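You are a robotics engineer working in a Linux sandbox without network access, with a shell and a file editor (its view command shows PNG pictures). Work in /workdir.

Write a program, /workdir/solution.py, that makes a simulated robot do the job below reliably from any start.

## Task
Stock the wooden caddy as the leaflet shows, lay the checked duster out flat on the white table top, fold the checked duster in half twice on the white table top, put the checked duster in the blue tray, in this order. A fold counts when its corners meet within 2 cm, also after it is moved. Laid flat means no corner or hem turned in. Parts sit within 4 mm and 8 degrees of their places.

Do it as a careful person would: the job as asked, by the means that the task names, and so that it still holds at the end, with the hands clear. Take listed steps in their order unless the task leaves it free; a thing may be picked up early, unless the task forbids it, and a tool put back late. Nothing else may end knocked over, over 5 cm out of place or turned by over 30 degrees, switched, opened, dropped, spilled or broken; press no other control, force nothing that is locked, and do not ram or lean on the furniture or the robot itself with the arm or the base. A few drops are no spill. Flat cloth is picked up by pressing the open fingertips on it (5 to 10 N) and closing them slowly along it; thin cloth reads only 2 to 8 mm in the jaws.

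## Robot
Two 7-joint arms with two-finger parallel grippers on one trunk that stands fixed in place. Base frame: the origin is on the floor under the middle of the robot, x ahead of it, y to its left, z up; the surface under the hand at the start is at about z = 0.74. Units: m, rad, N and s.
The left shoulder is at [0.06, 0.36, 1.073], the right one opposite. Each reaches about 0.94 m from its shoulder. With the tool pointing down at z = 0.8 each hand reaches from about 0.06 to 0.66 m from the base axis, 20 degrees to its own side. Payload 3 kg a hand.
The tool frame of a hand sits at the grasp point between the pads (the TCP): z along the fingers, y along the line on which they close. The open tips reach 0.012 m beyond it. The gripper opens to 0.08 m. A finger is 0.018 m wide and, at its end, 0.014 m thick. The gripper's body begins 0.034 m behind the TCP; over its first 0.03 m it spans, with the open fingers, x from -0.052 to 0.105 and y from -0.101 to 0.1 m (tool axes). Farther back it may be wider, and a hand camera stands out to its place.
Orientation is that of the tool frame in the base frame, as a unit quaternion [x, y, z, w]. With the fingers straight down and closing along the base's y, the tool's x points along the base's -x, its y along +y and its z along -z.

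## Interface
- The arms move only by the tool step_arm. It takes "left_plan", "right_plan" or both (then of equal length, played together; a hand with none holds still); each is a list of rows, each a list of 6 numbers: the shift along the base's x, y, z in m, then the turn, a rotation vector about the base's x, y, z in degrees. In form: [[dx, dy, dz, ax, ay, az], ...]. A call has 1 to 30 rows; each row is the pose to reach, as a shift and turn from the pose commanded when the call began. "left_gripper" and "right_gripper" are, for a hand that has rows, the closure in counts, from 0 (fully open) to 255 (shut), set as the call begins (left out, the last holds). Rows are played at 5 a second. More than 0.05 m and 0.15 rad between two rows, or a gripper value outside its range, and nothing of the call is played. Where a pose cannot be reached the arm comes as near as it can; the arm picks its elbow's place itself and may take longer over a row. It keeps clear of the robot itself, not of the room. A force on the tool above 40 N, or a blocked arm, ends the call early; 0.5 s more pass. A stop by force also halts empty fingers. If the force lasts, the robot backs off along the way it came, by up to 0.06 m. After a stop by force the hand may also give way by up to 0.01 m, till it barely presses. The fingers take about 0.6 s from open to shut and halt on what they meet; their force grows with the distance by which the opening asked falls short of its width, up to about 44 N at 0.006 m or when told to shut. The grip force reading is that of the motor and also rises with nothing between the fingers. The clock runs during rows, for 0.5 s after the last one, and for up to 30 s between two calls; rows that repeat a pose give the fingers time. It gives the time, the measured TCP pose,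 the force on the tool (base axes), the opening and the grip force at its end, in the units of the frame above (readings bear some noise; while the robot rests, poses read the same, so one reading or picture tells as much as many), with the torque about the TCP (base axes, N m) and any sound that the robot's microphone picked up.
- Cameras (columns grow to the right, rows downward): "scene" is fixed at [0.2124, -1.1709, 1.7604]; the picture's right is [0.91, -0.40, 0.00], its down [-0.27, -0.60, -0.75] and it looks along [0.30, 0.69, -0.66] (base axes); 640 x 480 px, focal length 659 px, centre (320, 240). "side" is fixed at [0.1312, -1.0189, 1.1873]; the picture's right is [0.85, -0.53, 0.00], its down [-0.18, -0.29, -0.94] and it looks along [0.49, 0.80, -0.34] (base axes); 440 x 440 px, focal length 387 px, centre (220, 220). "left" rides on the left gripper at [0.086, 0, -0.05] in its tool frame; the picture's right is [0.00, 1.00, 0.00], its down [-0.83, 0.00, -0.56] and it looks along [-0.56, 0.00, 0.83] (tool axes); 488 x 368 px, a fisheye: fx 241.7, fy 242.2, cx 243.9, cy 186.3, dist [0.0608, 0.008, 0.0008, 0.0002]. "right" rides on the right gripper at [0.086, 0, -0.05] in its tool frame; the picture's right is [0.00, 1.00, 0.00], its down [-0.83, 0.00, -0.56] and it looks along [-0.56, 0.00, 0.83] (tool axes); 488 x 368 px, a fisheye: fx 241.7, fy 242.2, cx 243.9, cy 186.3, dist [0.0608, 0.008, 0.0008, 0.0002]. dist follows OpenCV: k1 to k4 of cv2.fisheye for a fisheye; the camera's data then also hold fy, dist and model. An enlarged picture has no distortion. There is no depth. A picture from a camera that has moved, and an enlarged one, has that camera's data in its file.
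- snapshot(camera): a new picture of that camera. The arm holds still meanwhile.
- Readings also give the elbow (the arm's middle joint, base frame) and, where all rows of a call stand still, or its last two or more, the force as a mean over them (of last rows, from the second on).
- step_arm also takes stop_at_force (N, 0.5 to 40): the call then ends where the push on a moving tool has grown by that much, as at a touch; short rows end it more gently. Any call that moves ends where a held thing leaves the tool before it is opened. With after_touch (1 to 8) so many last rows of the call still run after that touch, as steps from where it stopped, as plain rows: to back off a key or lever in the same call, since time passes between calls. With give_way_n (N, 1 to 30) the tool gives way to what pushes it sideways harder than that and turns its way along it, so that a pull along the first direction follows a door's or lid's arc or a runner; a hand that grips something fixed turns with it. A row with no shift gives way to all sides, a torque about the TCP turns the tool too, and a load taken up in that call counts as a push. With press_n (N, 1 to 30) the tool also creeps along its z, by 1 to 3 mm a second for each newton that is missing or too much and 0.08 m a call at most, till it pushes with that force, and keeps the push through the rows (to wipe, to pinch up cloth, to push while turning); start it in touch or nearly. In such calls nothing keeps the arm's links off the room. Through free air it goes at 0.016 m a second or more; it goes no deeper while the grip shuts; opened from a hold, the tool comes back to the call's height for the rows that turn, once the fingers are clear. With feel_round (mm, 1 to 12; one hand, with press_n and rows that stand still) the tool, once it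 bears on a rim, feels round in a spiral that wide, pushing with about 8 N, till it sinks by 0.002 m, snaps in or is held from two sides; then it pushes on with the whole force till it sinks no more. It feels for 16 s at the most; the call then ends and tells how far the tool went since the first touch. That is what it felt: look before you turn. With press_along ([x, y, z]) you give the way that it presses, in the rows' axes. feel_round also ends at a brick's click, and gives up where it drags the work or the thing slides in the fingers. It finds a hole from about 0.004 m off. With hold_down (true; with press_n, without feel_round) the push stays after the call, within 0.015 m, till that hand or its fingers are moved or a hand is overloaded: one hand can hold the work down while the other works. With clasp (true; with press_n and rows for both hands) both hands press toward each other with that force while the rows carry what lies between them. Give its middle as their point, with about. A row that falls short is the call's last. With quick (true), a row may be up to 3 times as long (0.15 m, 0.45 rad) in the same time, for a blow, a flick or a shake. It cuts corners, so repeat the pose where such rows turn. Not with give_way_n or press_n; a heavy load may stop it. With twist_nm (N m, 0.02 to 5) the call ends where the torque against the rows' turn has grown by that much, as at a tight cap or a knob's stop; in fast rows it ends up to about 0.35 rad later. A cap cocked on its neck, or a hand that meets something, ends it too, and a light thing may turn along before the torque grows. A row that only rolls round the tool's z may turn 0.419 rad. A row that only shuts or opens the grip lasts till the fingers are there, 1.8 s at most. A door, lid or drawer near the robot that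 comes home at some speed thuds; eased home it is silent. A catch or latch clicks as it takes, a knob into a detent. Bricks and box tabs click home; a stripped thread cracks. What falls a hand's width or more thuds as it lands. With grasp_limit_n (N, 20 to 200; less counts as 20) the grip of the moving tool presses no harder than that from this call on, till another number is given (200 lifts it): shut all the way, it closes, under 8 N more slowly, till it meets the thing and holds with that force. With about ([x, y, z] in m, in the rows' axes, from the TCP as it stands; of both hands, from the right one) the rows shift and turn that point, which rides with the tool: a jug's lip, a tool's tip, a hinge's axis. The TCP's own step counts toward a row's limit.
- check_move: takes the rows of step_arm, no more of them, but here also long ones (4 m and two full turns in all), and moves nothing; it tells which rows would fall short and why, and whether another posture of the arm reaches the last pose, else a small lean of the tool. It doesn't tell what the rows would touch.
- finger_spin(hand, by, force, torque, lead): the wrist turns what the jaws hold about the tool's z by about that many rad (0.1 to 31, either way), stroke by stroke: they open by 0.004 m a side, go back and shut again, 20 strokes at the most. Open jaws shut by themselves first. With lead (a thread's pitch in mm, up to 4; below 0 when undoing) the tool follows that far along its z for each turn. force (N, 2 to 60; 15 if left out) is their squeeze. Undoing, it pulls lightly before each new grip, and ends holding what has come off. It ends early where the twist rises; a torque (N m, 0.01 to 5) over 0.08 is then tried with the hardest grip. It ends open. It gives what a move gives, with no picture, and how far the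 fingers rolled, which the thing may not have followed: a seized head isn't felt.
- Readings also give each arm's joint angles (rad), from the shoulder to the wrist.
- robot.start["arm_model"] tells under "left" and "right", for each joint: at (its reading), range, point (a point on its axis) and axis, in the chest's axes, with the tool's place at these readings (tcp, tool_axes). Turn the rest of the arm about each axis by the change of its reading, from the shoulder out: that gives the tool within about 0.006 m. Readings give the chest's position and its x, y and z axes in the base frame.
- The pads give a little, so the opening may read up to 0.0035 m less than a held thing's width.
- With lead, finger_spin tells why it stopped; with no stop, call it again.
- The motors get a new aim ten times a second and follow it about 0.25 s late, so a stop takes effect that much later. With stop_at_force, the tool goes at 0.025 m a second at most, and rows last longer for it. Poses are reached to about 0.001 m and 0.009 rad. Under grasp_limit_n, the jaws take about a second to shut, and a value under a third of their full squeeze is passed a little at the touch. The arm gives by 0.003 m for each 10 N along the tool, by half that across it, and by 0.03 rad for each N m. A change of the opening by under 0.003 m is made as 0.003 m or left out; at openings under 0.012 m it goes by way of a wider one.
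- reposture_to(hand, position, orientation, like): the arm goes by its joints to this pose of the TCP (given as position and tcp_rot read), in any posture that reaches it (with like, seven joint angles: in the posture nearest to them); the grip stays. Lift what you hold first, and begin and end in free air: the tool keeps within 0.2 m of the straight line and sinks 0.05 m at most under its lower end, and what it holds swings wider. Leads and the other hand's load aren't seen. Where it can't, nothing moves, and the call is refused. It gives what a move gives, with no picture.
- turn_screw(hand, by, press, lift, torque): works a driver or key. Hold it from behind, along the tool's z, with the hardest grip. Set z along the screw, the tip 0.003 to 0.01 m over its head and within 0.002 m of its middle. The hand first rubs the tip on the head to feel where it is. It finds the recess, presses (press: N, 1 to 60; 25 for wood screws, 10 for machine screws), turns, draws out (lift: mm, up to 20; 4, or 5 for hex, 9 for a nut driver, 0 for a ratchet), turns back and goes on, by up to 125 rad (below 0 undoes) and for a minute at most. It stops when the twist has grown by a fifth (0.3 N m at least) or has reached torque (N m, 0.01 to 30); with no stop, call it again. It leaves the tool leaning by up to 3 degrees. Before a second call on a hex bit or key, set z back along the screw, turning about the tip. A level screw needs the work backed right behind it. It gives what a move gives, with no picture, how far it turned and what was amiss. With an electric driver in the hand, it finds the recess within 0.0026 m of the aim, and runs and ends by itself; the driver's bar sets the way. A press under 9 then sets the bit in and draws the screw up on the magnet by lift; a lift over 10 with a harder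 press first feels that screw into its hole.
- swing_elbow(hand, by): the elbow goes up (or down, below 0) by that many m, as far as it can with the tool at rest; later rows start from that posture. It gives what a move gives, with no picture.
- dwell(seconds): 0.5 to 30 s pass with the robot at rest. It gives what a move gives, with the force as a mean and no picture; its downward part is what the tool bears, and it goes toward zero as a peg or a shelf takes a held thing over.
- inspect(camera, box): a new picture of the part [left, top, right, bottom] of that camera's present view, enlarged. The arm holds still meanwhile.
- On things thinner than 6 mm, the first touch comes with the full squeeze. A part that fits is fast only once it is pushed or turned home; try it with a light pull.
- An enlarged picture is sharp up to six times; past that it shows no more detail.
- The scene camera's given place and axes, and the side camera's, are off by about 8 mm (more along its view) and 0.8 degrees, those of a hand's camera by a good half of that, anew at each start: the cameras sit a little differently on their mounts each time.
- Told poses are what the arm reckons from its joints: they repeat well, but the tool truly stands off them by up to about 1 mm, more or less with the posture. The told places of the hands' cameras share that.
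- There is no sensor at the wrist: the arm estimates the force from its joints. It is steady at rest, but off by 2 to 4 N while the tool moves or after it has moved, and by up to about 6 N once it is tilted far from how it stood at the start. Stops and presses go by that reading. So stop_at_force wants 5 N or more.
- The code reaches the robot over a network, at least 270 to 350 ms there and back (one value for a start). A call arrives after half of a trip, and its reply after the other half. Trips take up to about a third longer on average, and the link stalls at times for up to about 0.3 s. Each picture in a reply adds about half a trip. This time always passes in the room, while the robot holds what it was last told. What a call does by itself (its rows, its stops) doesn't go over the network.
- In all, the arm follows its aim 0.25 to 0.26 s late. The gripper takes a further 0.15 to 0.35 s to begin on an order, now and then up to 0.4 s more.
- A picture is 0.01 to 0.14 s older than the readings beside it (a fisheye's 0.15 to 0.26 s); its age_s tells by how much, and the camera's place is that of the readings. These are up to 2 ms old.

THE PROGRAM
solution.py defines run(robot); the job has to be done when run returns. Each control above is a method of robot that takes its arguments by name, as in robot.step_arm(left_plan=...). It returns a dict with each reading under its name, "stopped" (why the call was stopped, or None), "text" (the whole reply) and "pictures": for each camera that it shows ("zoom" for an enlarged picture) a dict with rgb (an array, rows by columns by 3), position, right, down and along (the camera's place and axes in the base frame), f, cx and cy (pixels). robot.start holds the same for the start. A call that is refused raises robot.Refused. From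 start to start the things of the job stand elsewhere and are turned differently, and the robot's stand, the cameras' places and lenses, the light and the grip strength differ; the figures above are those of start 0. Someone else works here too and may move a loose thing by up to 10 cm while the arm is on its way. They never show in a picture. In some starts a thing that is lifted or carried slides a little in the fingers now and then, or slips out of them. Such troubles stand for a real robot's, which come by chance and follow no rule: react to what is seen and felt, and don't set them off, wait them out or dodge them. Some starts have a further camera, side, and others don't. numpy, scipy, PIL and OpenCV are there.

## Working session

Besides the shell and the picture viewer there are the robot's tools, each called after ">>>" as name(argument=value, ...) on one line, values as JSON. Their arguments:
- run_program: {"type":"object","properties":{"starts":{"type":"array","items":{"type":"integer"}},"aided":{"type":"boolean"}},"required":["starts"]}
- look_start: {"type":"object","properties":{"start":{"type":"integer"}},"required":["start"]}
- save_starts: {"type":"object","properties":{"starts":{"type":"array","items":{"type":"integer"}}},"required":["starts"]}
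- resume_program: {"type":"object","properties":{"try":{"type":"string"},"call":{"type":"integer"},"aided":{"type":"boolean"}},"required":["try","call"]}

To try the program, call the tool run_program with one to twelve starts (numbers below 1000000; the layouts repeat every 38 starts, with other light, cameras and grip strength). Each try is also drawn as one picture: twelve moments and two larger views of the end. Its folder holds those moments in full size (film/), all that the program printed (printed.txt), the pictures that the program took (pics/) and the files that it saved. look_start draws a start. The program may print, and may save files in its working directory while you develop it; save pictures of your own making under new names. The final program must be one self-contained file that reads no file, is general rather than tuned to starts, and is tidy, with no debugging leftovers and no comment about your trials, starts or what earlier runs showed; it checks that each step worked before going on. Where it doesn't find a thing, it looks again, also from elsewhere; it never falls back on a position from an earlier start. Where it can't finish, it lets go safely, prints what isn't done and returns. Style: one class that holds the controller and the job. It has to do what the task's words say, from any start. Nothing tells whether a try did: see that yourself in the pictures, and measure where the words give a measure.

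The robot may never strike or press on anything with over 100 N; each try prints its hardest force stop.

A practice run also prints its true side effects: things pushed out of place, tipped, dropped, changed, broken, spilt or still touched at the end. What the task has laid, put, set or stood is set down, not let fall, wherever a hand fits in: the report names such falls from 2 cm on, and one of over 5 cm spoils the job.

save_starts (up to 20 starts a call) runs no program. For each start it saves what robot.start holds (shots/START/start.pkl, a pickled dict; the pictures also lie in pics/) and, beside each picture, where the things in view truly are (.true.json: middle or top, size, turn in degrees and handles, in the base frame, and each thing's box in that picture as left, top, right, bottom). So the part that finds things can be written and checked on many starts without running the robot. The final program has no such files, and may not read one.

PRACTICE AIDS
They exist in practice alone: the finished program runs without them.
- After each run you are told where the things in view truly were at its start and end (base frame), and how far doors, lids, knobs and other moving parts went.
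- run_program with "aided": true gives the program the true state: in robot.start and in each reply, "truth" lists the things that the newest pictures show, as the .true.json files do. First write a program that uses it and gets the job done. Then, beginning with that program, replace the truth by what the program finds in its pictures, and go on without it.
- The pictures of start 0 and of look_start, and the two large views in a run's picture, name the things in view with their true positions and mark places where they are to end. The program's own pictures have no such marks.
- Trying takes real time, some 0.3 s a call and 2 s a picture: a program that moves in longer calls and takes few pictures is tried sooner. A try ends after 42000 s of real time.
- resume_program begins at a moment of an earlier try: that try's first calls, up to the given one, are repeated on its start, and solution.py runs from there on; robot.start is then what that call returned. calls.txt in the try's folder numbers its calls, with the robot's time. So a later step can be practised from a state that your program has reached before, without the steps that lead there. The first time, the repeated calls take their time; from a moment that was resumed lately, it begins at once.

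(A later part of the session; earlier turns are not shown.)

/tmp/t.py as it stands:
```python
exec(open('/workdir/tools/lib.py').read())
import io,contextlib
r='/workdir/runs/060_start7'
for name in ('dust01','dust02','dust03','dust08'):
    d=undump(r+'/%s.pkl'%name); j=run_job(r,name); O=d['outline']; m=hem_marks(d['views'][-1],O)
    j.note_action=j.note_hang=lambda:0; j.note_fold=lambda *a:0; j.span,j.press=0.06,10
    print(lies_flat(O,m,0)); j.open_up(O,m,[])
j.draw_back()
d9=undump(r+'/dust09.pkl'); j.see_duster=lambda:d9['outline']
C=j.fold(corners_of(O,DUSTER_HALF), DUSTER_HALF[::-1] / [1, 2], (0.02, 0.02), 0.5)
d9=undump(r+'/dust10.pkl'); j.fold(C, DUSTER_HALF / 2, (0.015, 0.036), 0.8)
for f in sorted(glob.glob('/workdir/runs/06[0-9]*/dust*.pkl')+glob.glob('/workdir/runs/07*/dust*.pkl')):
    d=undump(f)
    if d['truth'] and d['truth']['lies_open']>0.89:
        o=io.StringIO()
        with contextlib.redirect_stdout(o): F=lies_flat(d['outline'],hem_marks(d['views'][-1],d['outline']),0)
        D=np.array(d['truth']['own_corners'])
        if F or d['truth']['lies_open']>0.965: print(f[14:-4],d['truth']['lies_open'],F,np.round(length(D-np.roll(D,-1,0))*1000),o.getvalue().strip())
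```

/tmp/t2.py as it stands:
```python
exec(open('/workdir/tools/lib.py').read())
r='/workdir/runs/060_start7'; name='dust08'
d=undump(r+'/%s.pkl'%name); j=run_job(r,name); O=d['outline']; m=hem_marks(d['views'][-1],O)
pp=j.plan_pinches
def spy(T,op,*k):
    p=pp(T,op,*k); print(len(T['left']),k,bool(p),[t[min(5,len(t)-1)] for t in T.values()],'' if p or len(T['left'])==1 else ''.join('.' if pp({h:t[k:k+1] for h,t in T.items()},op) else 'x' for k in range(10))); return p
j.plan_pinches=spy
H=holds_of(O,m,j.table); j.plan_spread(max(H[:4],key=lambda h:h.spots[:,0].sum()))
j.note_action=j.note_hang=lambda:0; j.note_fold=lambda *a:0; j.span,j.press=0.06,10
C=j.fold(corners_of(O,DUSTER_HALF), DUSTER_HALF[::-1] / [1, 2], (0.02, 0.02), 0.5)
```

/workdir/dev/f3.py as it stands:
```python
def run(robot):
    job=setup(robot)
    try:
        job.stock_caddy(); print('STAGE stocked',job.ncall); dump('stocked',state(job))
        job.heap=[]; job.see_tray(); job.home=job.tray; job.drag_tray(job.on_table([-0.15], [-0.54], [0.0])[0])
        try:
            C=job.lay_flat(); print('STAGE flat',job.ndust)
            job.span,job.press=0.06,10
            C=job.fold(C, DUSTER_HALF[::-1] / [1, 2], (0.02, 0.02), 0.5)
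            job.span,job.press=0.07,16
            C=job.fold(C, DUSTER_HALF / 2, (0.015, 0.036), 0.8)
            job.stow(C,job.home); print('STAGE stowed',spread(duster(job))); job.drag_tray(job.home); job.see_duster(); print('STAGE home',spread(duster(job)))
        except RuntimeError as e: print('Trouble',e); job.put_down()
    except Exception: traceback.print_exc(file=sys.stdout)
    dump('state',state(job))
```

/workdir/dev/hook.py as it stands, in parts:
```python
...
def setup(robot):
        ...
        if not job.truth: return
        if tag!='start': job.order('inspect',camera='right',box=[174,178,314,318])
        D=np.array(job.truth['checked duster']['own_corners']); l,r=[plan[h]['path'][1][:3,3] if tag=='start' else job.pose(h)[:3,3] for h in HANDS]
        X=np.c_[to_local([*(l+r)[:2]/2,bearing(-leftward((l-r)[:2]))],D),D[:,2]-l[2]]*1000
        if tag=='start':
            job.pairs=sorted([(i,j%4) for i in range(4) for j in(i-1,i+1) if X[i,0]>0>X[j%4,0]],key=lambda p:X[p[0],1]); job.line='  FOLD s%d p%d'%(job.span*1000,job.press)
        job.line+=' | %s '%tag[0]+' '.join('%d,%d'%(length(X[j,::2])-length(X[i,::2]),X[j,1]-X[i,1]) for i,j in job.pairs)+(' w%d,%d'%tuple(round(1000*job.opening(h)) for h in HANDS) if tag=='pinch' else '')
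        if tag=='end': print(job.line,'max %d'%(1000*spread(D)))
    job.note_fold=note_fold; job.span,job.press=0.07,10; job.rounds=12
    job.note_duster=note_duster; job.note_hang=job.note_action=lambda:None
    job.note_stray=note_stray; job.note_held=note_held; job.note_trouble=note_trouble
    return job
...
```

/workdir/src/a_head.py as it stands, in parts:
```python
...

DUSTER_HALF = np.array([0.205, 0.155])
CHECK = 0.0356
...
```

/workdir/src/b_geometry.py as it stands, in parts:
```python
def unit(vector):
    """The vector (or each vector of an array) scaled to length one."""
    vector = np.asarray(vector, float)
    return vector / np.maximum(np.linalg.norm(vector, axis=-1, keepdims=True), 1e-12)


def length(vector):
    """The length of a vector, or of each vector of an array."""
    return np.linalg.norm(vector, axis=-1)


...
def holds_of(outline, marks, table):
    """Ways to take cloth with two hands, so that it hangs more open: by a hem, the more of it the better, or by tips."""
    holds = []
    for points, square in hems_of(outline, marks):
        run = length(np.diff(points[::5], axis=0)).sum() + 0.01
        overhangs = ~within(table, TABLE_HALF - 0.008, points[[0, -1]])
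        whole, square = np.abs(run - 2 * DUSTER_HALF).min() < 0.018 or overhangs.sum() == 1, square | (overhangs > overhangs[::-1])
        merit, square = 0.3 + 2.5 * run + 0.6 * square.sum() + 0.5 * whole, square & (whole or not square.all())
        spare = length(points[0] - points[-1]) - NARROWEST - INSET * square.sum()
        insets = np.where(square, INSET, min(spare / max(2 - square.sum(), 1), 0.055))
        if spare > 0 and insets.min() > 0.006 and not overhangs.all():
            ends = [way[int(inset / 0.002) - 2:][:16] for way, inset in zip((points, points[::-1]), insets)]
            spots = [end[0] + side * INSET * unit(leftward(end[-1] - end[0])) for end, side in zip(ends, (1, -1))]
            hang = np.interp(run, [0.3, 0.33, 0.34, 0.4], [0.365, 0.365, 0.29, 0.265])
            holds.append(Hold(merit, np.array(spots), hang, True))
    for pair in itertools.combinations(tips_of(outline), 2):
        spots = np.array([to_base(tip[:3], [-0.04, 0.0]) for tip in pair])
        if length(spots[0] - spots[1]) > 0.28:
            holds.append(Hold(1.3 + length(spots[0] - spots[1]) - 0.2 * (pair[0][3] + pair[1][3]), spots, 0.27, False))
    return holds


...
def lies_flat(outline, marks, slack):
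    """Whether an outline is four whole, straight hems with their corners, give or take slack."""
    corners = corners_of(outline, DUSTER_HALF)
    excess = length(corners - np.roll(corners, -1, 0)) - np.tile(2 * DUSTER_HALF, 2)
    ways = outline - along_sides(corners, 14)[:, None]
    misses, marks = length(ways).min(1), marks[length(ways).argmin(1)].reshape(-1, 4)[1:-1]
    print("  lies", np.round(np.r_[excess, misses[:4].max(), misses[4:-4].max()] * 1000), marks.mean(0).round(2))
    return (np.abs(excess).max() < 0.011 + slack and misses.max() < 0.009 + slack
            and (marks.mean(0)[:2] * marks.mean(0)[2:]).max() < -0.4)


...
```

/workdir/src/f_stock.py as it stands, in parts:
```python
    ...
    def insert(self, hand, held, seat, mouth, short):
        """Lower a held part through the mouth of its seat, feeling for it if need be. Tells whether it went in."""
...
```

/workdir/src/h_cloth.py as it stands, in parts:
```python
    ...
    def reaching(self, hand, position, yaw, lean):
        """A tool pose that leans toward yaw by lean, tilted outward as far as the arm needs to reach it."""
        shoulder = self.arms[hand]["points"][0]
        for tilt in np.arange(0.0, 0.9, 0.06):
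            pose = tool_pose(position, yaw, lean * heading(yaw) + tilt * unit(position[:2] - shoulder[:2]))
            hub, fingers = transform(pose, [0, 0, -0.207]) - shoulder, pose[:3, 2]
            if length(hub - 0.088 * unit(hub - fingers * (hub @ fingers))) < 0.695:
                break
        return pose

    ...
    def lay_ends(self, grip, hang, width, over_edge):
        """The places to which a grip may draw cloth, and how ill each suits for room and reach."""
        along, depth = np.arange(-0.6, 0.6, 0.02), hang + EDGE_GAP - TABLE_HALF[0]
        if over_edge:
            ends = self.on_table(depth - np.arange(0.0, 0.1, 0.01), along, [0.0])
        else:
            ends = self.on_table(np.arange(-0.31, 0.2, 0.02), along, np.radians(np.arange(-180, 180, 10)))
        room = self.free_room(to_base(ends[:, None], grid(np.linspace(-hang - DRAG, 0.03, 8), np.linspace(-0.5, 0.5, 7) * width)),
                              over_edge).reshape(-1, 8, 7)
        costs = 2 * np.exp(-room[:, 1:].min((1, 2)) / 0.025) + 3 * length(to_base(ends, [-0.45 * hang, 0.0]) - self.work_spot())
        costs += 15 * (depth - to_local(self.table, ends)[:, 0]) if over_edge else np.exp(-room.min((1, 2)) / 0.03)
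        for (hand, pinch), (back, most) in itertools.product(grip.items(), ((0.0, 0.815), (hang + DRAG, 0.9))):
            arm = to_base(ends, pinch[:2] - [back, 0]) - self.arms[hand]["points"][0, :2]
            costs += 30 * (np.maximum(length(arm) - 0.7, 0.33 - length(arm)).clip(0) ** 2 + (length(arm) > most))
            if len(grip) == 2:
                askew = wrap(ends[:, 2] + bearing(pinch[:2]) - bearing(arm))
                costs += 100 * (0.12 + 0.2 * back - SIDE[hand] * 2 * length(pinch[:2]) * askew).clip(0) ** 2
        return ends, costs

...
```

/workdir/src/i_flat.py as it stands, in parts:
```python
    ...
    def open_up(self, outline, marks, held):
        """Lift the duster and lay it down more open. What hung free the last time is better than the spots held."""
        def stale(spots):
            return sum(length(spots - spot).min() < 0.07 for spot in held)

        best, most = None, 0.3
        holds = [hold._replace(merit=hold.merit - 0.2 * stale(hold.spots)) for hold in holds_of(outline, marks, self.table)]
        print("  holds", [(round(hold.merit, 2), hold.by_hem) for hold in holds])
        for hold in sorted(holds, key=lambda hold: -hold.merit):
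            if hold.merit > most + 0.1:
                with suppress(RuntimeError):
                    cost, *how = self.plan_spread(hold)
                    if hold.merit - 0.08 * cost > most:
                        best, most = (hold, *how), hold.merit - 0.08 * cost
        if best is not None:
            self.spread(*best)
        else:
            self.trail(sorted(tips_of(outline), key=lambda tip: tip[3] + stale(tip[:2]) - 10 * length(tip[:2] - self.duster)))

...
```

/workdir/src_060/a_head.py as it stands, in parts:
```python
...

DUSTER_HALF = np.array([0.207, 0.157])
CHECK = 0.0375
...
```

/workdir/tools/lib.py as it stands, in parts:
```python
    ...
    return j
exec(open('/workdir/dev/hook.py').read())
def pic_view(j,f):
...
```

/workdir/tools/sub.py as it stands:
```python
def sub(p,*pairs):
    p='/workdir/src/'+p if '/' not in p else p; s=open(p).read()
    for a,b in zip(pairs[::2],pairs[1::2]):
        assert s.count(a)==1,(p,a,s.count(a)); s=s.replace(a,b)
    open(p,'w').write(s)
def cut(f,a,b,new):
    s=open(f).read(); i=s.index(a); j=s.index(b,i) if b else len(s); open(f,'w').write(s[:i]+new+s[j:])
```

```bash
cd /workdir && cat > /tmp/e.py <<'E'
import sys,re; sys.path.insert(0,'/workdir/tools')
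from sub import *
sub('h_cloth.py','tilted outward as far as the arm needs to reach it','tilted outward or inward as far as the arm needs','''        for tilt in np.arange(0.0, 0.9, 0.06):
''','''        for tilt in np.arange(0.0, 0.9, 0.06) * np.sign(length(position[:2] - shoulder[:2]) - 0.45):
''','if length(hub - 0.088 * unit(hub - fingers * (hub @ fingers))) < 0.695:','if 0.23 < length(hub - 0.088 * unit(hub - fingers * (hub @ fingers))) < 0.695:','0.33 - length(arm)','0.36 - length(arm)')
E
python3 /tmp/e.py; python3 /tmp/t2.py 2>&1 | cut -c1-200 | head -12; python3 /tmp/t.py | tail -n +20
```

```text
1 () False [array([ 0.669 , -0.3821,  4.5001,  0.761 ]), array([ 0.742 , -0.0435,  4.5001,  0.761 ])] 
1 () False [array([ 0.669 , -0.3821, -1.7831,  0.761 ]), array([ 0.742 , -0.0435, -1.7831,  0.761 ])] 
1 () True [array([ 0.742 , -0.0435,  1.3585,  0.761 ]), array([ 0.669 , -0.3821,  1.3585,  0.761 ])] 
1 () True [array([ 0.742 , -0.0435,  1.3585,  0.761 ]), array([ 0.669 , -0.3821,  1.3585,  0.761 ])] 
10 (inf,) True [array([ 0.3081, -0.0122,  1.5428,  0.824 ]), array([ 0.2984, -0.3585,  1.5428,  0.824 ])] 
  lay 1.27 left right [ 0.6532 -0.1952 -0.028 ] True inf 1.8
1 () True [array([ 0.4484, -0.1584,  2.9235,  0.761 ]), array([ 0.7185, -0.2183,  2.9235,  0.761 ])] 
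1 () False [array([ 0.7185, -0.2183, -0.2181,  0.761 ]), array([ 0.4484, -0.1584, -0.2181,  0.761 ])] 
10 (inf,) True [array([ 0.3077, -0.0271,  1.5428,  0.786 ]), array([ 0.3   , -0.3037,  1.5428,  0.786 ])] 
  lay 0.74 left right [ 0.5937 -0.1735 -0.028 ] True inf 0.6
Traceback (most recent call last):
  File "/tmp/t2.py", line 10, in <module>
  holds [(np.float64(2.77), True), (np.float64(3.02), True), (np.float64(2.75), True), (np.float64(3.02), True), (np.float64(1.03), False), (np.float64(1.06), False), (np.float64(1.1), False), (np.float64(0.97), False)]
060_start1/dust09 0.97 False [308. 397. 278. 393.] lies [-2. -2.  4.  3. 20. 15.] [-0.86 -0.05  0.88  0.86]
060_start1/dust10 0.97 False [308. 397. 281. 386.] lies [ 7.  1.  7.  6. 27.  7.] [-0.96 -0.83  0.8   0.84]
060_start1/dust13 0.97 False [308. 389. 285. 392.] lies [ 8. -4. -7.  8. 21. 13.] [-0.88 -0.24  0.89  0.57]
060_start1/dust17 0.97 False [304. 399. 288. 386.] lies [ 1.  6.  4.  9. 26.  6.] [-0.96 -0.81  0.8   0.83]
060_start1/dust20 0.97 False [306. 397. 271. 382.] lies [-2.  2. 11.  8. 26. 17.] [-1.02 -0.53  0.8   0.79]
060_start1/dust21 0.97 False [307. 397. 271. 382.] lies [-2.  4. 27.  8. 26. 21.] [-1.01 -0.56  0.78  0.57]
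060_start1/dust24 0.97 False [297. 372. 285. 398.] lies [ 6. -3. -1.  6. 26. 16.] [-0.84 -0.26  0.88  0.74]
060_start1/dust25 0.97 False [304. 399. 285. 398.] lies [ 8.  4.  6.  6. 20.  9.] [-0.99 -0.75  0.79  0.83]
060_start1/dust26 0.97 False [306. 396. 285. 398.] lies [ 9.  2.  6.  9. 21.  8.] [-0.98 -0.83  0.79  0.8 ]
060_start1/dust41 0.97 False [312. 408. 291. 382.] lies [ 9.  4.  6.  9. 24.  6.] [ 1.01 -0.97 -0.88  0.89]
060_start1/dust42 0.98 False [312. 408. 292. 384.] lies [ 8.  4.  7.  8. 24.  5.] [ 1.02 -0.95 -0.86  0.89]
060_start1/dust43 0.98 False [311. 408. 292. 383.] lies [ 5.  4. 21.  8. 24. 16.] [ 0.99 -0.94 -0.87  0.84]
060_start1/dust45 0.97 False [310. 398. 289. 392.] lies [ 5.  3. 12.  8. 23.  6.] [ 1.01 -0.9  -0.86  0.88]
060_start1/dust46 0.97 False [310. 398. 290. 392.] lies [ 0.  3. 32.  9. 25. 17.] [ 1.   -0.9  -0.85  0.41]
060_start1/dust47 0.98 False [311. 398. 290. 391.] lies [ 2. -2.  6.  4. 16.  8.] [ 0.97 -0.24 -0.79  0.9 ]
060_start1/dust52 0.97 False [310. 407. 287. 381.] lies [10.  5.  4. 10. 25.  8.] [ 1.   -0.89 -0.82  0.88]
060_start1/dust53 0.97 False [307. 408. 291. 376.] lies [ 9. 10. -4. 10. 23.  6.] [ 1.   -0.87 -0.81  0.89]
060_start1/dust55 0.97 False [307. 398. 289. 390.] lies [ 6.  3. 10.  9. 25.  7.] [ 1.01 -0.9  -0.85  0.86]
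060_start1/dust56 0.97 False [306. 396. 288. 391.] lies [ 3. -2.  3.  4. 17.  8.] [ 0.98 -0.31 -0.77  0.9 ]
060_start1/dust57 0.97 False [303. 398. 288. 388.] lies [ 8.  5.  8.  5. 25.  6.] [ 1.01 -0.88 -0.84  0.88]
060_start13/dust43 0.97 False [313. 411. 293. 382.] lies [13.  4.  1.  7. 19.  7.] [ 1.04 -0.94 -0.87  0.79]
060_start13/dust44 0.98 False [317. 410. 302. 398.] lies [11.  3.  1. 10. 12.  7.] [ 1.03 -0.95 -0.85  0.65]
060_start14/dust08 0.97 False [305. 407. 311. 409.] lies [6. 7. 7. 3. 9. 7.] [-1.   -0.99  0.76  0.9 ]
060_start7/dust07 0.97 False [297. 405. 305. 410.] lies [ 4.  5. 10.  1. 11.  6.] [ 1.05 -0.87 -0.88  0.82]
060_start7/dust08 0.97 False [294. 405. 304. 405.] lies [ 2.  8.  2.  6. 15.  8.] [ 1.05 -0.88 -0.86  0.78]
```

```bash
cd /workdir && cat > /tmp/e.py <<'E'
import sys,re; sys.path.insert(0,'/workdir/tools')
from sub import *
sub('a_head.py','[0.205, 0.155]','[0.207, 0.157]')
sub('b_geometry.py','.sum() + 0.01\n','.sum() + 0.014\n','misses.max() < 0.009 + slack','misses.max() < 0.012 + slack')
sub('i_flat.py','[(round(hold.merit, 2), hold.by_hem) for hold in holds]','*["%.2f%s" % (hold.merit, "H" * hold.by_hem) for hold in holds]')
sub('dev/hook.py','job.rounds=12','job.rounds=10')
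E
python3 /tmp/e.py; tools/build.sh dev/hook.py dev/f3.py
```

```text
(no output)
```

>>> run_program(starts=[0,1,2,3,4,5,6,7,8,9,12,13], aided=true)

```text
start 0: the program ran to its end; ended at 840 s after 397 calls; force stops 0; side effects: none; picture: runs/074_start0/film.png
truly, at the start (base frame, m): wooden caddy middle [0.66, 0.216, 0.78], turned -86.0 degrees; white sleeving spool middle [0.523, 0.24, 0.762], turned -17.0 degrees; red sleeving spool middle [0.424, 0.304, 0.762], turned -158.0 degrees; yellow sleeving spool middle [0.492, 0.041, 0.762], turned -63.0 degrees; green sleeving spool middle [0.713, 0.41, 0.762], turned 6.0 degrees; blue terminal pot middle [0.446, 0.237, 0.764], turned -117.0 degrees; red terminal pot middle [0.526, 0.165, 0.764], turned -179.0 degrees; yellow terminal pot middle [0.65, 0.507, 0.764], turned 78.0 degrees; amber tape roll middle [0.53, 0.38, 0.749], turned -110.0 degrees; amber tape roll middle [0.468, 0.496, 0.749], turned 65.0 degrees; amber tape roll middle [0.574, 0.499, 0.749], turned 162.0 degrees; checked duster middle [0.627, -0.164, 0.765], its own corners [[0.549, -0.064, 0.743], [0.617, -0.151, 0.741], [0.72, -0.239, 0.741], [0.623, -0.098, 0.775]], 17% lying open; white table top top [0.723, -0.097, 0.74], turned -88.0 degrees; tray top [0.619, -0.489, 0.744], turned -104.0 degrees; blue tray middle [0.619, -0.489, 0.757], turned -104.0 degrees; caddy leaflet middle [0.916, 0.292, 0.873], turned -89.0 degrees
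truly, at the end (base frame, m): wooden caddy middle [0.662, 0.213, 0.78], turned -85.0 degrees; white sleeving spool middle [0.69, 0.309, 0.78], turned -7.0 degrees; red sleeving spool middle [0.694, 0.247, 0.78], turned -157.0 degrees; yellow sleeving spool middle [0.699, 0.185, 0.78], turned -103.0 degrees; green sleeving spool middle [0.704, 0.123, 0.78], turned -23.0 degrees; blue terminal pot middle [0.626, 0.304, 0.77], turned -106.0 degrees; red terminal pot middle [0.631, 0.248, 0.77], turned -178.0 degrees; yellow terminal pot middle [0.636, 0.192, 0.77], turned -12.0 degrees; amber tape roll middle [0.636, 0.122, 0.767], turned -129.0 degrees; amber tape roll middle [0.637, 0.122, 0.786], turned 15.0 degrees; amber tape roll middle [0.637, 0.121, 0.805], turned 122.0 degrees; checked duster middle [0.483, -0.191, 0.746], its own corners [[0.412, 0.057, 0.748], [0.586, -0.129, 0.741], [0.49, -0.435, 0.741], [0.584, -0.271, 0.741]], 48% lying open; white table top top [0.723, -0.097, 0.74], turned -88.0 degrees; tray top [0.599, -0.643, 0.744], turned -87.0 degrees; blue tray middle [0.599, -0.643, 0.757], turned -87.0 degrees

start 1: the program ran to its end; ended at 872 s after 405 calls; force stops 4, the hardest at 68 N; side effects: none; picture: runs/074_start1/film.png
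truly, at the start (base frame, m): wooden caddy middle [0.748, 0.236, 0.78], turned 76.0 degrees; white sleeving spool middle [0.554, 0.506, 0.762], turned 127.0 degrees; red sleeving spool middle [0.744, 0.442, 0.762], turned -60.0 degrees; yellow sleeving spool middle [0.618, 0.288, 0.762], turned -131.0 degrees; green sleeving spool middle [0.652, 0.484, 0.762], turned 44.0 degrees; blue terminal pot middle [0.59, 0.214, 0.764], turned 10.0 degrees; red terminal pot middle [0.598, 0.036, 0.764], turned -86.0 degrees; yellow terminal pot middle [0.877, 0.49, 0.764], turned 155.0 degrees; amber tape roll middle [0.519, 0.108, 0.749], turned -40.0 degrees; amber tape roll middle [0.583, 0.406, 0.749], turned 106.0 degrees; amber tape roll middle [0.875, 0.399, 0.749], turned 94.0 degrees; checked duster middle [0.687, -0.141, 0.766], its own corners [[0.574, -0.076, 0.741], [0.688, -0.132, 0.741], [0.79, -0.191, 0.741], [0.66, -0.113, 0.805]], 17% lying open; white table top top [0.73, -0.124, 0.74], turned -100.0 degrees; tray top [0.639, -0.534, 0.744], turned -87.0 degrees
truly, at the end (base frame, m): wooden caddy middle [0.747, 0.237, 0.78], turned 77.0 degrees; white sleeving spool middle [0.69, 0.154, 0.78], turned 98.0 degrees; red sleeving spool middle [0.705, 0.215, 0.78], turned -69.0 degrees; yellow sleeving spool middle [0.719, 0.275, 0.78], turned -109.0 degrees; green sleeving spool middle [0.733, 0.336, 0.78], turned 4.0 degrees; blue terminal pot middle [0.753, 0.139, 0.77], turned -79.0 degrees; red terminal pot middle [0.766, 0.194, 0.77], turned -135.0 degrees; yellow terminal pot middle [0.779, 0.249, 0.77], turned -169.0 degrees; amber tape roll middle [0.797, 0.315, 0.767], turned -18.0 degrees; amber tape roll middle [0.798, 0.316, 0.786],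 turned 96.0 degrees; amber tape roll middle [0.797, 0.315, 0.805], turned 83.0 degrees; checked duster middle [0.551, -0.147, 0.743], its own corners [[0.439, 0.084, 0.742], [0.691, 0.015, 0.743], [0.651, -0.366, 0.741], [0.378, -0.32, 0.753]], 87% lying open; white table top top [0.73, -0.124, 0.74], turned -100.0 degrees; tray top [0.491, -0.631, 0.744], turned -99.0 degrees; blue tray middle [0.491, -0.631, 0.757], turned -99.0 degrees; caddy leaflet middle [1.018, 0.216, 0.873], turned -100.0 degrees

start 2: the program ran to its end; ended at 842 s after 387 calls; force stops 0; side effects: none; picture: runs/074_start2/film.png
truly, at the start (base frame, m): wooden caddy middle [0.654, 0.505, 0.78], turned -78.0 degrees; white sleeving spool middle [0.438, 0.516, 0.762], turned -82.0 degrees; red sleeving spool middle [0.506, 0.689, 0.762], turned -5.0 degrees; yellow sleeving spool middle [0.484, 0.337, 0.762], turned 147.0 degrees; green sleeving spool middle [0.64, 0.674, 0.762], turned -92.0 degrees; blue terminal pot middle [0.64, 0.25, 0.764], turned -131.0 degrees; red terminal pot middle [0.447, 0.443, 0.764], turned -82.0 degrees; yellow terminal pot middle [0.745, 0.616, 0.764], turned -55.0 degrees; amber tape roll middle [0.373, 0.582, 0.749], turned -9.0 degrees; amber tape roll middle [0.5, 0.611, 0.749], turned 97.0 degrees; amber tape roll middle [0.526, 0.471, 0.749], turned 26.0 degrees; checked duster middle [0.682, 0.139, 0.765], its own corners [[0.568, 0.217, 0.741], [0.648, 0.15, 0.741], [0.817, 0.047, 0.743], [0.631, 0.051, 0.741]], 21% lying open; white table top top [0.785, 0.116, 0.74], turned -78.0 degrees; tray top [0.754, -0.284, 0.744], turned -69.0 degrees
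truly, at the end (base frame, m): wooden caddy middle [0.655, 0.506, 0.78], turned -78.0 degrees; white sleeving spool middle [0.672, 0.605, 0.78], turned -82.0 degrees; red sleeving spool middle [0.684, 0.544, 0.78], turned -135.0 degrees; yellow sleeving spool middle [0.697, 0.484, 0.78], turned 177.0 degrees; green sleeving spool middle [0.709, 0.423, 0.78], turned -111.0 degrees; blue terminal pot middle [0.609, 0.591, 0.77], turned -90.0 degrees; red terminal pot middle [0.621, 0.536, 0.77], turned -162.0 degrees; yellow terminal pot middle [0.632, 0.482, 0.77], turned 15.0 degrees; amber tape roll middle [0.643, 0.414, 0.805], turned -39.0 degrees; amber tape roll middle [0.642, 0.414, 0.786], turned 77.0 degrees; amber tape roll middle [0.643, 0.414, 0.767], turned 16.0 degrees; checked duster middle [0.621, 0.032, 0.745], its own corners [[0.578, -0.175, 0.741], [0.803, -0.134, 0.741], [0.694, 0.249, 0.741], [0.481, 0.172, 0.742]], 74% lying open; white table top top [0.785, 0.116, 0.74], turned -78.0 degrees; tray top [0.743, -0.443, 0.744], turned -78.0 degrees; blue tray middle [0.743, -0.443, 0.757], turned -78.0 degrees

start 3: the program ran to its end; ended at 912 s after 422 calls; force stops 0; side effects: none; picture: runs/074_start3/film.png
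truly, at the start (base frame, m): wooden caddy middle [0.77, 0.295, 0.78], turned -77.0 degrees; white sleeving spool middle [0.597, 0.316, 0.762], turned 39.0 degrees; red sleeving spool middle [0.595, 0.246, 0.762], turned -169.0 degrees; yellow sleeving spool middle [0.52, 0.25, 0.762], turned -145.0 degrees; green sleeving spool middle [0.514, 0.089, 0.762], turned 141.0 degrees; blue terminal pot middle [0.473, 0.459, 0.764], turned -149.0 degrees; red terminal pot middle [0.566, 0.536, 0.764], turned -137.0 degrees; yellow terminal pot middle [0.776, 0.52, 0.764], turned -85.0 degrees; amber tape roll middle [0.511, 0.367, 0.749], turned 25.0 degrees; amber tape roll middle [0.706, 0.097, 0.749], turned -170.0 degrees; amber tape roll middle [0.599, 0.428, 0.749], turned -87.0 degrees; checked duster middle [0.78, -0.117, 0.768], its own corners [[0.665, -0.076, 0.752], [0.767, -0.114, 0.741], [0.893, -0.146, 0.741], [0.738, -0.144, 0.782]], 15% lying open; white table top top [0.8, -0.071, 0.74], turned -86.0 degrees; tray top [0.686, -0.467, 0.744], turned -56.0 degrees; blue tray middle [0.686, -0.467, 0.757], turned -56.0 degrees
truly, at the end (base frame, m): wooden caddy middle [0.773, 0.296, 0.78], turned -80.0 degrees; white sleeving spool middle [0.792, 0.393, 0.78], turned 46.0 degrees; red sleeving spool middle [0.802, 0.332, 0.78], turned -162.0 degrees; yellow sleeving spool middle [0.813, 0.271, 0.78], turned -79.0 degrees; green sleeving spool middle [0.824, 0.211, 0.78], turned 158.0 degrees; blue terminal pot middle [0.73, 0.382, 0.77], turned -179.0 degrees; red terminal pot middle [0.739, 0.328, 0.77], turned -158.0 degrees; yellow terminal pot middle [0.748, 0.272, 0.77], turned -124.0 degrees; amber tape roll middle [0.757, 0.205, 0.786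], turned 12.0 degrees; amber tape roll middle [0.757, 0.203, 0.767], turned 140.0 degrees; amber tape roll middle [0.758, 0.206, 0.805], turned -110.0 degrees; checked duster middle [0.656, -0.12, 0.743], its own corners [[0.788, 0.094, 0.749], [0.508, 0.041, 0.742], [0.511, -0.335, 0.745], [0.821, -0.315, 0.741]], 91% lying open; white table top top [0.8, -0.071, 0.74], turned -86.0 degrees; tray top [0.684, -0.619, 0.744], turned -86.0 degrees; blue tray middle [0.684, -0.619, 0.757], turned -86.0 degrees

start 4: the program ran to its end; ended at 918 s after 425 calls; force stops 0; side effects: none; picture: runs/074_start4/film.png
truly, at the start (base frame, m): wooden caddy middle [0.71, 0.28, 0.78], turned -77.0 degrees; white sleeving spool middle [0.646, 0.46, 0.762], turned -78.0 degrees; red sleeving spool middle [0.581, 0.238, 0.762], turned 105.0 degrees; yellow sleeving spool middle [0.466, 0.167, 0.762], turned -119.0 degrees; green sleeving spool middle [0.636, 0.05, 0.762], turned 36.0 degrees; blue terminal pot middle [0.454, 0.331, 0.764], turned -94.0 degrees; red terminal pot middle [0.431, 0.261, 0.764], turned -105.0 degrees; yellow terminal pot middle [0.672, 0.54, 0.764], turned 45.0 degrees; amber tape roll middle [0.461, 0.46, 0.749], turned 32.0 degrees; amber tape roll middle [0.54, 0.341, 0.749], turned -106.0 degrees; amber tape roll middle [0.499, 0.553, 0.749], turned 45.0 degrees; checked duster middle [0.678, -0.125, 0.765], its own corners [[0.548, -0.074, 0.741], [0.634, -0.126, 0.741], [0.799, -0.21, 0.741], [0.631, -0.151, 0.779]], 19% lying open; white table top top [0.77, -0.078, 0.74], turned -88.0 degrees; tray top [0.744, -0.513, 0.744], turned -90.0 degrees
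truly, at the end (base frame, m): wooden caddy middle [0.712, 0.281, 0.78], turned -81.0 degrees; white sleeving spool middle [0.734, 0.377, 0.78], turned -92.0 degrees; red sleeving spool middle [0.742, 0.317, 0.78], turned 112.0 degrees; yellow sleeving spool middle [0.751, 0.256, 0.78], turned -162.0 degrees; green sleeving spool middle [0.761, 0.195, 0.78], turned 43.0 degrees; blue terminal pot middle [0.671, 0.369, 0.77], turned -94.0 degrees; red terminal pot middle [0.679, 0.314, 0.77], turned -53.0 degrees; yellow terminal pot middle [0.687, 0.258, 0.77], turned -56.0 degrees; amber tape roll middle [0.695, 0.189, 0.786], turned 1.0 degrees; amber tape roll middle [0.695, 0.189, 0.767], turned -116.0 degrees; amber tape roll middle [0.694, 0.191, 0.805], turned -12.0 degrees; checked duster middle [0.618, -0.12, 0.742], its own corners [[0.765, 0.089, 0.741], [0.487, 0.045, 0.741], [0.483, -0.326, 0.741], [0.775, -0.32, 0.742]], 90% lying open; white table top top [0.77, -0.078, 0.74], turned -88.0 degrees; tray top [0.642, -0.623, 0.744], turned -88.0 degrees; blue tray middle [0.642, -0.623, 0.757], turned -88.0 degrees

start 5: the program ran to its end; ended at 946 s after 439 calls; force stops 0; side effects: none; picture: runs/074_start5/film.png
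truly, at the start (base frame, m): wooden caddy middle [0.595, 0.379, 0.78], turned -82.0 degrees; white sleeving spool middle [0.334, 0.58, 0.762], turned -145.0 degrees; red sleeving spool middle [0.449, 0.473, 0.762], turned 17.0 degrees; yellow sleeving spool middle [0.45, 0.156, 0.762], turned 157.0 degrees; green sleeving spool middle [0.614, 0.159, 0.762], turned -115.0 degrees; blue terminal pot middle [0.708, 0.396, 0.764], turned 133.0 degrees; red terminal pot middle [0.387, 0.356, 0.764], turned -95.0 degrees; yellow terminal pot middle [0.577, 0.635, 0.764], turned -25.0 degrees; amber tape roll middle [0.343, 0.494, 0.749], turned 33.0 degrees; amber tape roll middle [0.439, 0.281, 0.749], turned -18.0 degrees; amber tape roll middle [0.466, 0.561, 0.749], turned -126.0 degrees; checked duster middle [0.554, -0.072, 0.763], its own corners [[0.478, 0.021, 0.748], [0.55, -0.04, 0.741], [0.649, -0.096, 0.741], [0.51, -0.114, 0.748]], 18% lying open; white table top top [0.704, -0.002, 0.74], turned -83.0 degrees; tray top [0.678, -0.403, 0.744], turned -59.0 degrees
truly, at the end (base frame, m): wooden caddy middle [0.599, 0.373, 0.78], turned -81.0 degrees; white sleeving spool middle [0.62, 0.469, 0.78], turned -173.0 degrees; red sleeving spool middle [0.63, 0.408, 0.78], turned 9.0 degrees; yellow sleeving spool middle [0.639, 0.348, 0.78], turned 129.0 degrees; green sleeving spool middle [0.649, 0.287, 0.78], turned -114.0 degrees; blue terminal pot middle [0.557, 0.46, 0.77], turned 124.0 degrees; red terminal pot middle [0.566, 0.405, 0.77], turned -85.0 degrees; yellow terminal pot middle [0.575, 0.35, 0.77], turned -136.0 degrees; amber tape roll middle [0.582, 0.28, 0.805], turned -37.0 degrees; amber tape roll middle [0.582, 0.282, 0.767],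 turned -8.0 degrees; amber tape roll middle [0.581, 0.28, 0.786], turned -126.0 degrees; checked duster middle [0.598, -0.031, 0.742], its own corners [[0.42, -0.217, 0.741], [0.386, 0.072, 0.761], [0.767, 0.16, 0.741], [0.809, -0.135, 0.741]], 97% lying open; white table top top [0.704, -0.002, 0.74], turned -83.0 degrees; tray top [0.625, -0.557, 0.744], turned -83.0 degrees; blue tray middle [0.625, -0.557, 0.757], turned -83.0 degrees

start 6: the program ran to its end; ended at 896 s after 415 calls; force stops 0; side effects: none; picture: runs/074_start6/film.png
truly, at the start (base frame, m): wooden caddy middle [0.797, 0.242, 0.78], turned -114.0 degrees; white sleeving spool middle [0.643, 0.431, 0.762], turned 37.0 degrees; red sleeving spool middle [0.745, 0.463, 0.762], turned 94.0 degrees; yellow sleeving spool middle [0.65, 0.328, 0.762], turned 153.0 degrees; green sleeving spool middle [0.518, 0.115, 0.762], turned -50.0 degrees; blue terminal pot middle [0.597, 0.028, 0.764], turned -111.0 degrees; red terminal pot middle [0.58, 0.345, 0.764], turned 80.0 degrees; yellow terminal pot middle [0.594, 0.519, 0.764], turned 92.0 degrees; amber tape roll middle [0.663, 0.513, 0.749], turned -104.0 degrees; amber tape roll middle [0.523, 0.451, 0.749], turned 89.0 degrees; amber tape roll middle [0.869, 0.447, 0.749], turned -120.0 degrees; checked duster middle [0.609, -0.221, 0.764], its own corners [[0.525, -0.134, 0.748], [0.611, -0.207, 0.741], [0.711, -0.264, 0.741], [0.538, -0.256, 0.741]], 19% lying open; white table top top [0.724, -0.159, 0.74], turned -101.0 degrees; tray top [0.527, -0.472, 0.744], turned -91.0 degrees; blue tray middle [0.527, -0.472, 0.757], turned -91.0 degrees
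truly, at the end (base frame, m): wooden caddy middle [0.796, 0.238, 0.78], turned -113.0 degrees; white sleeving spool middle [0.866, 0.308, 0.78], turned -13.0 degrees; red sleeving spool middle [0.842, 0.252, 0.78], turned 81.0 degrees; yellow sleeving spool middle [0.817, 0.196, 0.78], turned 111.0 degrees; green sleeving spool middle [0.792, 0.14, 0.78], turned -58.0 degrees; blue terminal pot middle [0.808, 0.334, 0.77], turned -171.0 degrees; red terminal pot middle [0.786, 0.284, 0.77], turned 159.0 degrees; yellow terminal pot middle [0.763, 0.232, 0.77], turned -28.0 degrees; amber tape roll middle [0.732, 0.17, 0.805], turned -152.0 degrees; amber tape roll middle [0.732, 0.171, 0.767], turned 59.0 degrees; amber tape roll middle [0.732, 0.17, 0.786], turned -160.0 degrees; checked duster middle [0.573, -0.13, 0.742], its own corners [[0.684, -0.361, 0.747], [0.417, -0.281, 0.744], [0.468, 0.105, 0.741], [0.714, -0.003, 0.744]], 97% lying open; white table top top [0.724, -0.159, 0.74], turned -101.0 degrees; tray top [0.472, -0.658, 0.744], turned -102.0 degrees; blue tray middle [0.472, -0.658, 0.757], turned -102.0 degrees

start 7: the program ran to its end; ended at 809 s after 364 calls; force stops 3, the hardest at 59 N; side effects: none; picture: runs/074_start7/film.png
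truly, at the start (base frame, m): wooden caddy middle [0.658, 0.233, 0.78], turned -88.0 degrees; white sleeving spool middle [0.446, 0.36, 0.762], turned -26.0 degrees; red sleeving spool middle [0.519, 0.507, 0.762], turned -55.0 degrees; yellow sleeving spool middle [0.618, 0.416, 0.762], turned -67.0 degrees; green sleeving spool middle [0.533, 0.19, 0.762], turned -51.0 degrees; blue terminal pot middle [0.461, -0.034, 0.764], turned -15.0 degrees; red terminal pot middle [0.422, 0.135, 0.764], turned 44.0 degrees; yellow terminal pot middle [0.766, 0.27, 0.764], turned 89.0 degrees; amber tape roll middle [0.43, 0.451, 0.749], turned -128.0 degrees; amber tape roll middle [0.43, 0.243, 0.749], turned -121.0 degrees; amber tape roll middle [0.622, 0.499, 0.749], turned 105.0 degrees; checked duster middle [0.657, -0.17, 0.767], its own corners [[0.571, -0.063, 0.747], [0.622, -0.144, 0.741], [0.764, -0.259, 0.741], [0.597, -0.243, 0.741]], 19% lying open; white table top top [0.709, -0.137, 0.74], turned -92.0 degrees; tray top [0.552, -0.502, 0.744], turned -106.0 degrees
truly, at the end (base frame, m): wooden caddy middle [0.658, 0.23, 0.78], turned -89.0 degrees; white sleeving spool middle [0.691, 0.324, 0.78], turned -27.0 degrees; red sleeving spool middle [0.692, 0.262, 0.78], turned 164.0 degrees; yellow sleeving spool middle [0.693, 0.201, 0.78], turned -148.0 degrees; green sleeving spool middle [0.695, 0.138, 0.78], turned -62.0 degrees; blue terminal pot middle [0.627, 0.322, 0.77], turned 26.0 degrees; red terminal pot middle [0.63, 0.267, 0.77], turned -18.0 degrees; yellow terminal pot middle [0.631, 0.211, 0.77], turned 148.0 degrees; amber tape roll middle [0.627, 0.142, 0.786], turned -148.0 degrees; amber tape roll middle [0.627, 0.143, 0.767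], turned -121.0 degrees; amber tape roll middle [0.627, 0.14, 0.805], turned 65.0 degrees; checked duster middle [0.489, -0.167, 0.745], its own corners [[0.639, -0.068, 0.741], [0.466, 0.068, 0.741], [0.633, -0.271, 0.754], [0.423, -0.396, 0.741]], 54% lying open; white table top top [0.709, -0.137, 0.74], turned -92.0 degrees; tray top [0.54, -0.673, 0.744], turned -92.0 degrees; blue tray middle [0.54, -0.673, 0.757], turned -92.0 degrees

start 8: the program ran to its end; ended at 887 s after 412 calls; force stops 0; side effects: none; picture: runs/074_start8/film.png
truly, at the start (base frame, m): wooden caddy middle [0.833, 0.377, 0.78], turned -88.0 degrees; white sleeving spool middle [0.665, 0.324, 0.762], turned 6.0 degrees; red sleeving spool middle [0.596, 0.502, 0.762], turned 113.0 degrees; yellow sleeving spool middle [0.744, 0.133, 0.762], turned -32.0 degrees; green sleeving spool middle [0.582, 0.264, 0.762], turned -50.0 degrees; blue terminal pot middle [0.689, 0.522, 0.764], turned 171.0 degrees; red terminal pot middle [0.553, 0.357, 0.764], turned -72.0 degrees; yellow terminal pot middle [0.795, 0.557, 0.764], turned -36.0 degrees; amber tape roll middle [0.605, 0.587, 0.749], turned -20.0 degrees; amber tape roll middle [0.71, 0.441, 0.749], turned -99.0 degrees; amber tape roll middle [0.703, 0.595, 0.749], turned 70.0 degrees; checked duster middle [0.68, -0.085, 0.766], its own corners [[0.563, -0.041, 0.744], [0.648, -0.094, 0.741], [0.797, -0.149, 0.741], [0.618, -0.128, 0.755]], 18% lying open; white table top top [0.829, -0.048, 0.74], turned -93.0 degrees; tray top [0.767, -0.503, 0.744], turned -75.0 degrees
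truly, at the end (base frame, m): wooden caddy middle [0.835, 0.382, 0.78], turned -88.0 degrees; white sleeving spool middle [0.868, 0.475, 0.78], turned 47.0 degrees; red sleeving spool middle [0.871, 0.414, 0.78], turned 132.0 degrees; yellow sleeving spool middle [0.873, 0.352, 0.78], turned 58.0 degrees; green sleeving spool middle [0.874, 0.29, 0.78], turned -10.0 degrees; blue terminal pot middle [0.804, 0.473, 0.77], turned 161.0 degrees; red terminal pot middle [0.806, 0.417, 0.77], turned -146.0 degrees; yellow terminal pot middle [0.809, 0.362, 0.77], turned -86.0 degrees; amber tape roll middle [0.807, 0.291, 0.786], turned -59.0 degrees; amber tape roll middle [0.806, 0.294, 0.767], turned -108.0 degrees; amber tape roll middle [0.808, 0.293, 0.805], turned 47.0 degrees; checked duster middle [0.682, -0.064, 0.744], its own corners [[0.827, -0.171, 0.741], [0.597, -0.187, 0.741], [0.532, 0.138, 0.741], [0.839, 0.119, 0.745]], 76% lying open; white table top top [0.829, -0.048, 0.74], turned -93.0 degrees; tray top [0.656, -0.582, 0.744], turned -93.0 degrees; blue tray middle [0.656, -0.582, 0.757], turned -93.0 degrees

start 9: the program ran to its end; ended at 772 s after 356 calls; force stops 0; side effects: none; picture: runs/074_start9/film.png
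truly, at the start (base frame, m): wooden caddy middle [0.754, 0.421, 0.78], turned -100.0 degrees; white sleeving spool middle [0.493, 0.24, 0.762], turned 59.0 degrees; red sleeving spool middle [0.796, 0.601, 0.762], turned -95.0 degrees; yellow sleeving spool middle [0.563, 0.366, 0.762], turned -11.0 degrees; green sleeving spool middle [0.821, 0.662, 0.762], turned 83.0 degrees; blue terminal pot middle [0.582, 0.149, 0.764], turned -54.0 degrees; red terminal pot middle [0.607, 0.231, 0.764], turned -29.0 degrees; yellow terminal pot middle [0.646, 0.518, 0.764], turned -71.0 degrees; amber tape roll middle [0.547, 0.494, 0.749], turned 128.0 degrees; amber tape roll middle [0.699, 0.629, 0.749], turned 83.0 degrees; amber tape roll middle [0.559, 0.646, 0.749], turned 144.0 degrees; checked duster middle [0.671, -0.024, 0.767], its own corners [[0.57, 0.008, 0.741], [0.669, -0.025, 0.741], [0.791, -0.048, 0.741], [0.625, -0.053, 0.761]], 16% lying open; white table top top [0.734, 0.011, 0.74], turned -100.0 degrees; tray top [0.637, -0.398, 0.744], turned -128.0 degrees
truly, at the end (base frame, m): wooden caddy middle [0.754, 0.42, 0.78], turned -100.0 degrees; white sleeving spool middle [0.805, 0.505, 0.78], turned 89.0 degrees; red sleeving spool middle [0.794, 0.444, 0.78], turned -105.0 degrees; yellow sleeving spool middle [0.785, 0.383, 0.78], turned -12.0 degrees; green sleeving spool middle [0.774, 0.323, 0.78], turned -127.0 degrees; blue terminal pot middle [0.742, 0.515, 0.77], turned -34.0 degrees; red terminal pot middle [0.733, 0.46, 0.77], turned -9.0 degrees; yellow terminal pot middle [0.724, 0.405, 0.77], turned 159.0 degrees; amber tape roll middle [0.709, 0.339, 0.767], turned 118.0 degrees; amber tape roll middle [0.708, 0.337, 0.805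], turned -16.0 degrees; amber tape roll middle [0.708, 0.338, 0.786], turned 14.0 degrees; checked duster middle [0.517, -0.009, 0.744], its own corners [[0.426, 0.078, 0.741], [0.467, 0.088, 0.744], [0.472, 0.109, 0.741], [0.465, 0.114, 0.742]], 30% lying open; white table top top [0.734, 0.011, 0.74], turned -100.0 degrees; tray top [0.496, -0.497, 0.744], turned -100.0 degrees; blue tray middle [0.496, -0.497, 0.757], turned -100.0 degrees

start 12: the program ran to its end; ended at 914 s after 422 calls; force stops 3, the hardest at 77 N; side effects: none; picture: runs/074_start12/film.png
truly, at the start (base frame, m): wooden caddy middle [0.767, 0.23, 0.78], turned -104.0 degrees; white sleeving spool middle [0.499, 0.384, 0.762], turned -33.0 degrees; red sleeving spool middle [0.717, 0.442, 0.762], turned 6.0 degrees; yellow sleeving spool middle [0.477, 0.208, 0.762], turned 16.0 degrees; green sleeving spool middle [0.616, 0.497, 0.762], turned -114.0 degrees; blue terminal pot middle [0.562, 0.027, 0.764], turned -33.0 degrees; red terminal pot middle [0.526, 0.455, 0.764], turned 131.0 degrees; yellow terminal pot middle [0.619, 0.402, 0.764], turned 2.0 degrees; amber tape roll middle [0.746, 0.535, 0.749], turned 144.0 degrees; amber tape roll middle [0.574, 0.16, 0.749], turned -85.0 degrees; amber tape roll middle [0.842, 0.466, 0.749], turned -166.0 degrees; checked duster middle [0.664, -0.113, 0.77], its own corners [[0.561, -0.05, 0.755], [0.65, -0.121, 0.741], [0.772, -0.17, 0.741], [0.61, -0.109, 0.789]], 18% lying open; white table top top [0.724, -0.112, 0.74], turned -98.0 degrees; tray top [0.536, -0.368, 0.744], turned -91.0 degrees; blue tray middle [0.536, -0.368, 0.757], turned -91.0 degrees
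truly, at the end (base frame, m): wooden caddy middle [0.767, 0.231, 0.78], turned -105.0 degrees; white sleeving spool middle [0.825, 0.312, 0.78], turned -72.0 degrees; red sleeving spool middle [0.809, 0.253, 0.78], turned -15.0 degrees; yellow sleeving spool middle [0.794, 0.192, 0.78], turned -4.0 degrees; green sleeving spool middle [0.778, 0.133, 0.78], turned -134.0 degrees; blue terminal pot middle [0.763, 0.327, 0.77], turned -63.0 degrees; red terminal pot middle [0.75, 0.274, 0.77], turned 111.0 degrees; yellow terminal pot middle [0.734, 0.219, 0.77], turned -98.0 degrees; amber tape roll middle [0.715, 0.154, 0.805], turned 105.0 degrees; amber tape roll middle [0.714, 0.155, 0.767], turned -85.0 degrees; amber tape roll middle [0.714, 0.155, 0.786], turned 174.0 degrees; checked duster middle [0.612, -0.207, 0.747], its own corners [[0.851, -0.205, 0.749], [0.699, -0.065, 0.749], [0.397, -0.144, 0.741], [0.563, -0.368, 0.741]], 58% lying open; white table top top [0.724, -0.112, 0.74], turned -98.0 degrees; tray top [0.496, -0.625, 0.744], turned -98.0 degrees; blue tray middle [0.496, -0.625, 0.757], turned -98.0 degrees

start 13: the program ran to its end; ended at 873 s after 397 calls; force stops 0; side effects: none; picture: runs/074_start13/film.png
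truly, at the start (base frame, m): wooden caddy middle [0.644, 0.473, 0.78], turned -74.0 degrees; white sleeving spool middle [0.292, 0.634, 0.762], turned -161.0 degrees; red sleeving spool middle [0.39, 0.636, 0.762], turned 111.0 degrees; yellow sleeving spool middle [0.422, 0.396, 0.762], turned 154.0 degrees; green sleeving spool middle [0.52, 0.305, 0.762], turned 84.0 degrees; blue terminal pot middle [0.595, 0.221, 0.764], turned 136.0 degrees; red terminal pot middle [0.451, 0.275, 0.764], turned -29.0 degrees; yellow terminal pot middle [0.608, 0.688, 0.764], turned -33.0 degrees; amber tape roll middle [0.329, 0.561, 0.749], turned -108.0 degrees; amber tape roll middle [0.473, 0.497, 0.749], turned -100.0 degrees; amber tape roll middle [0.484, 0.652, 0.749], turned -109.0 degrees; checked duster middle [0.613, 0.029, 0.768], its own corners [[0.49, 0.073, 0.747], [0.59, 0.033, 0.741], [0.707, 0.033, 0.741], [0.603, 0.005, 0.802]], 15% lying open; white table top top [0.726, 0.092, 0.74], turned -77.0 degrees; tray top [0.788, -0.288, 0.744], turned -76.0 degrees
truly, at the end (base frame, m): wooden caddy middle [0.648, 0.472, 0.78], turned -76.0 degrees; white sleeving spool middle [0.66, 0.569, 0.78], turned 167.0 degrees; red sleeving spool middle [0.674, 0.509, 0.78], turned -10.0 degrees; yellow sleeving spool middle [0.689, 0.45, 0.78], turned -138.0 degrees; green sleeving spool middle [0.703, 0.39, 0.78], turned 92.0 degrees; blue terminal pot middle [0.599, 0.555, 0.77], turned 165.0 degrees; red terminal pot middle [0.612, 0.5, 0.77], turned -9.0 degrees; yellow terminal pot middle [0.624, 0.446, 0.77], turned -133.0 degrees; amber tape roll middle [0.637, 0.379, 0.786], turned -138.0 degrees; amber tape roll middle [0.637, 0.379, 0.767], turned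 -120.0 degrees; amber tape roll middle [0.638, 0.377, 0.805], turned -149.0 degrees; checked duster middle [0.522, -0.05, 0.744], its own corners [[0.419, 0.189, 0.756], [0.597, 0.056, 0.741], [0.559, -0.296, 0.754], [0.685, -0.092, 0.743]], 52% lying open; white table top top [0.726, 0.092, 0.74], turned -77.0 degrees; tray top [0.701, -0.47, 0.744], turned -77.0 degrees; blue tray middle [0.701, -0.47, 0.757], turned -77.0 degrees
```

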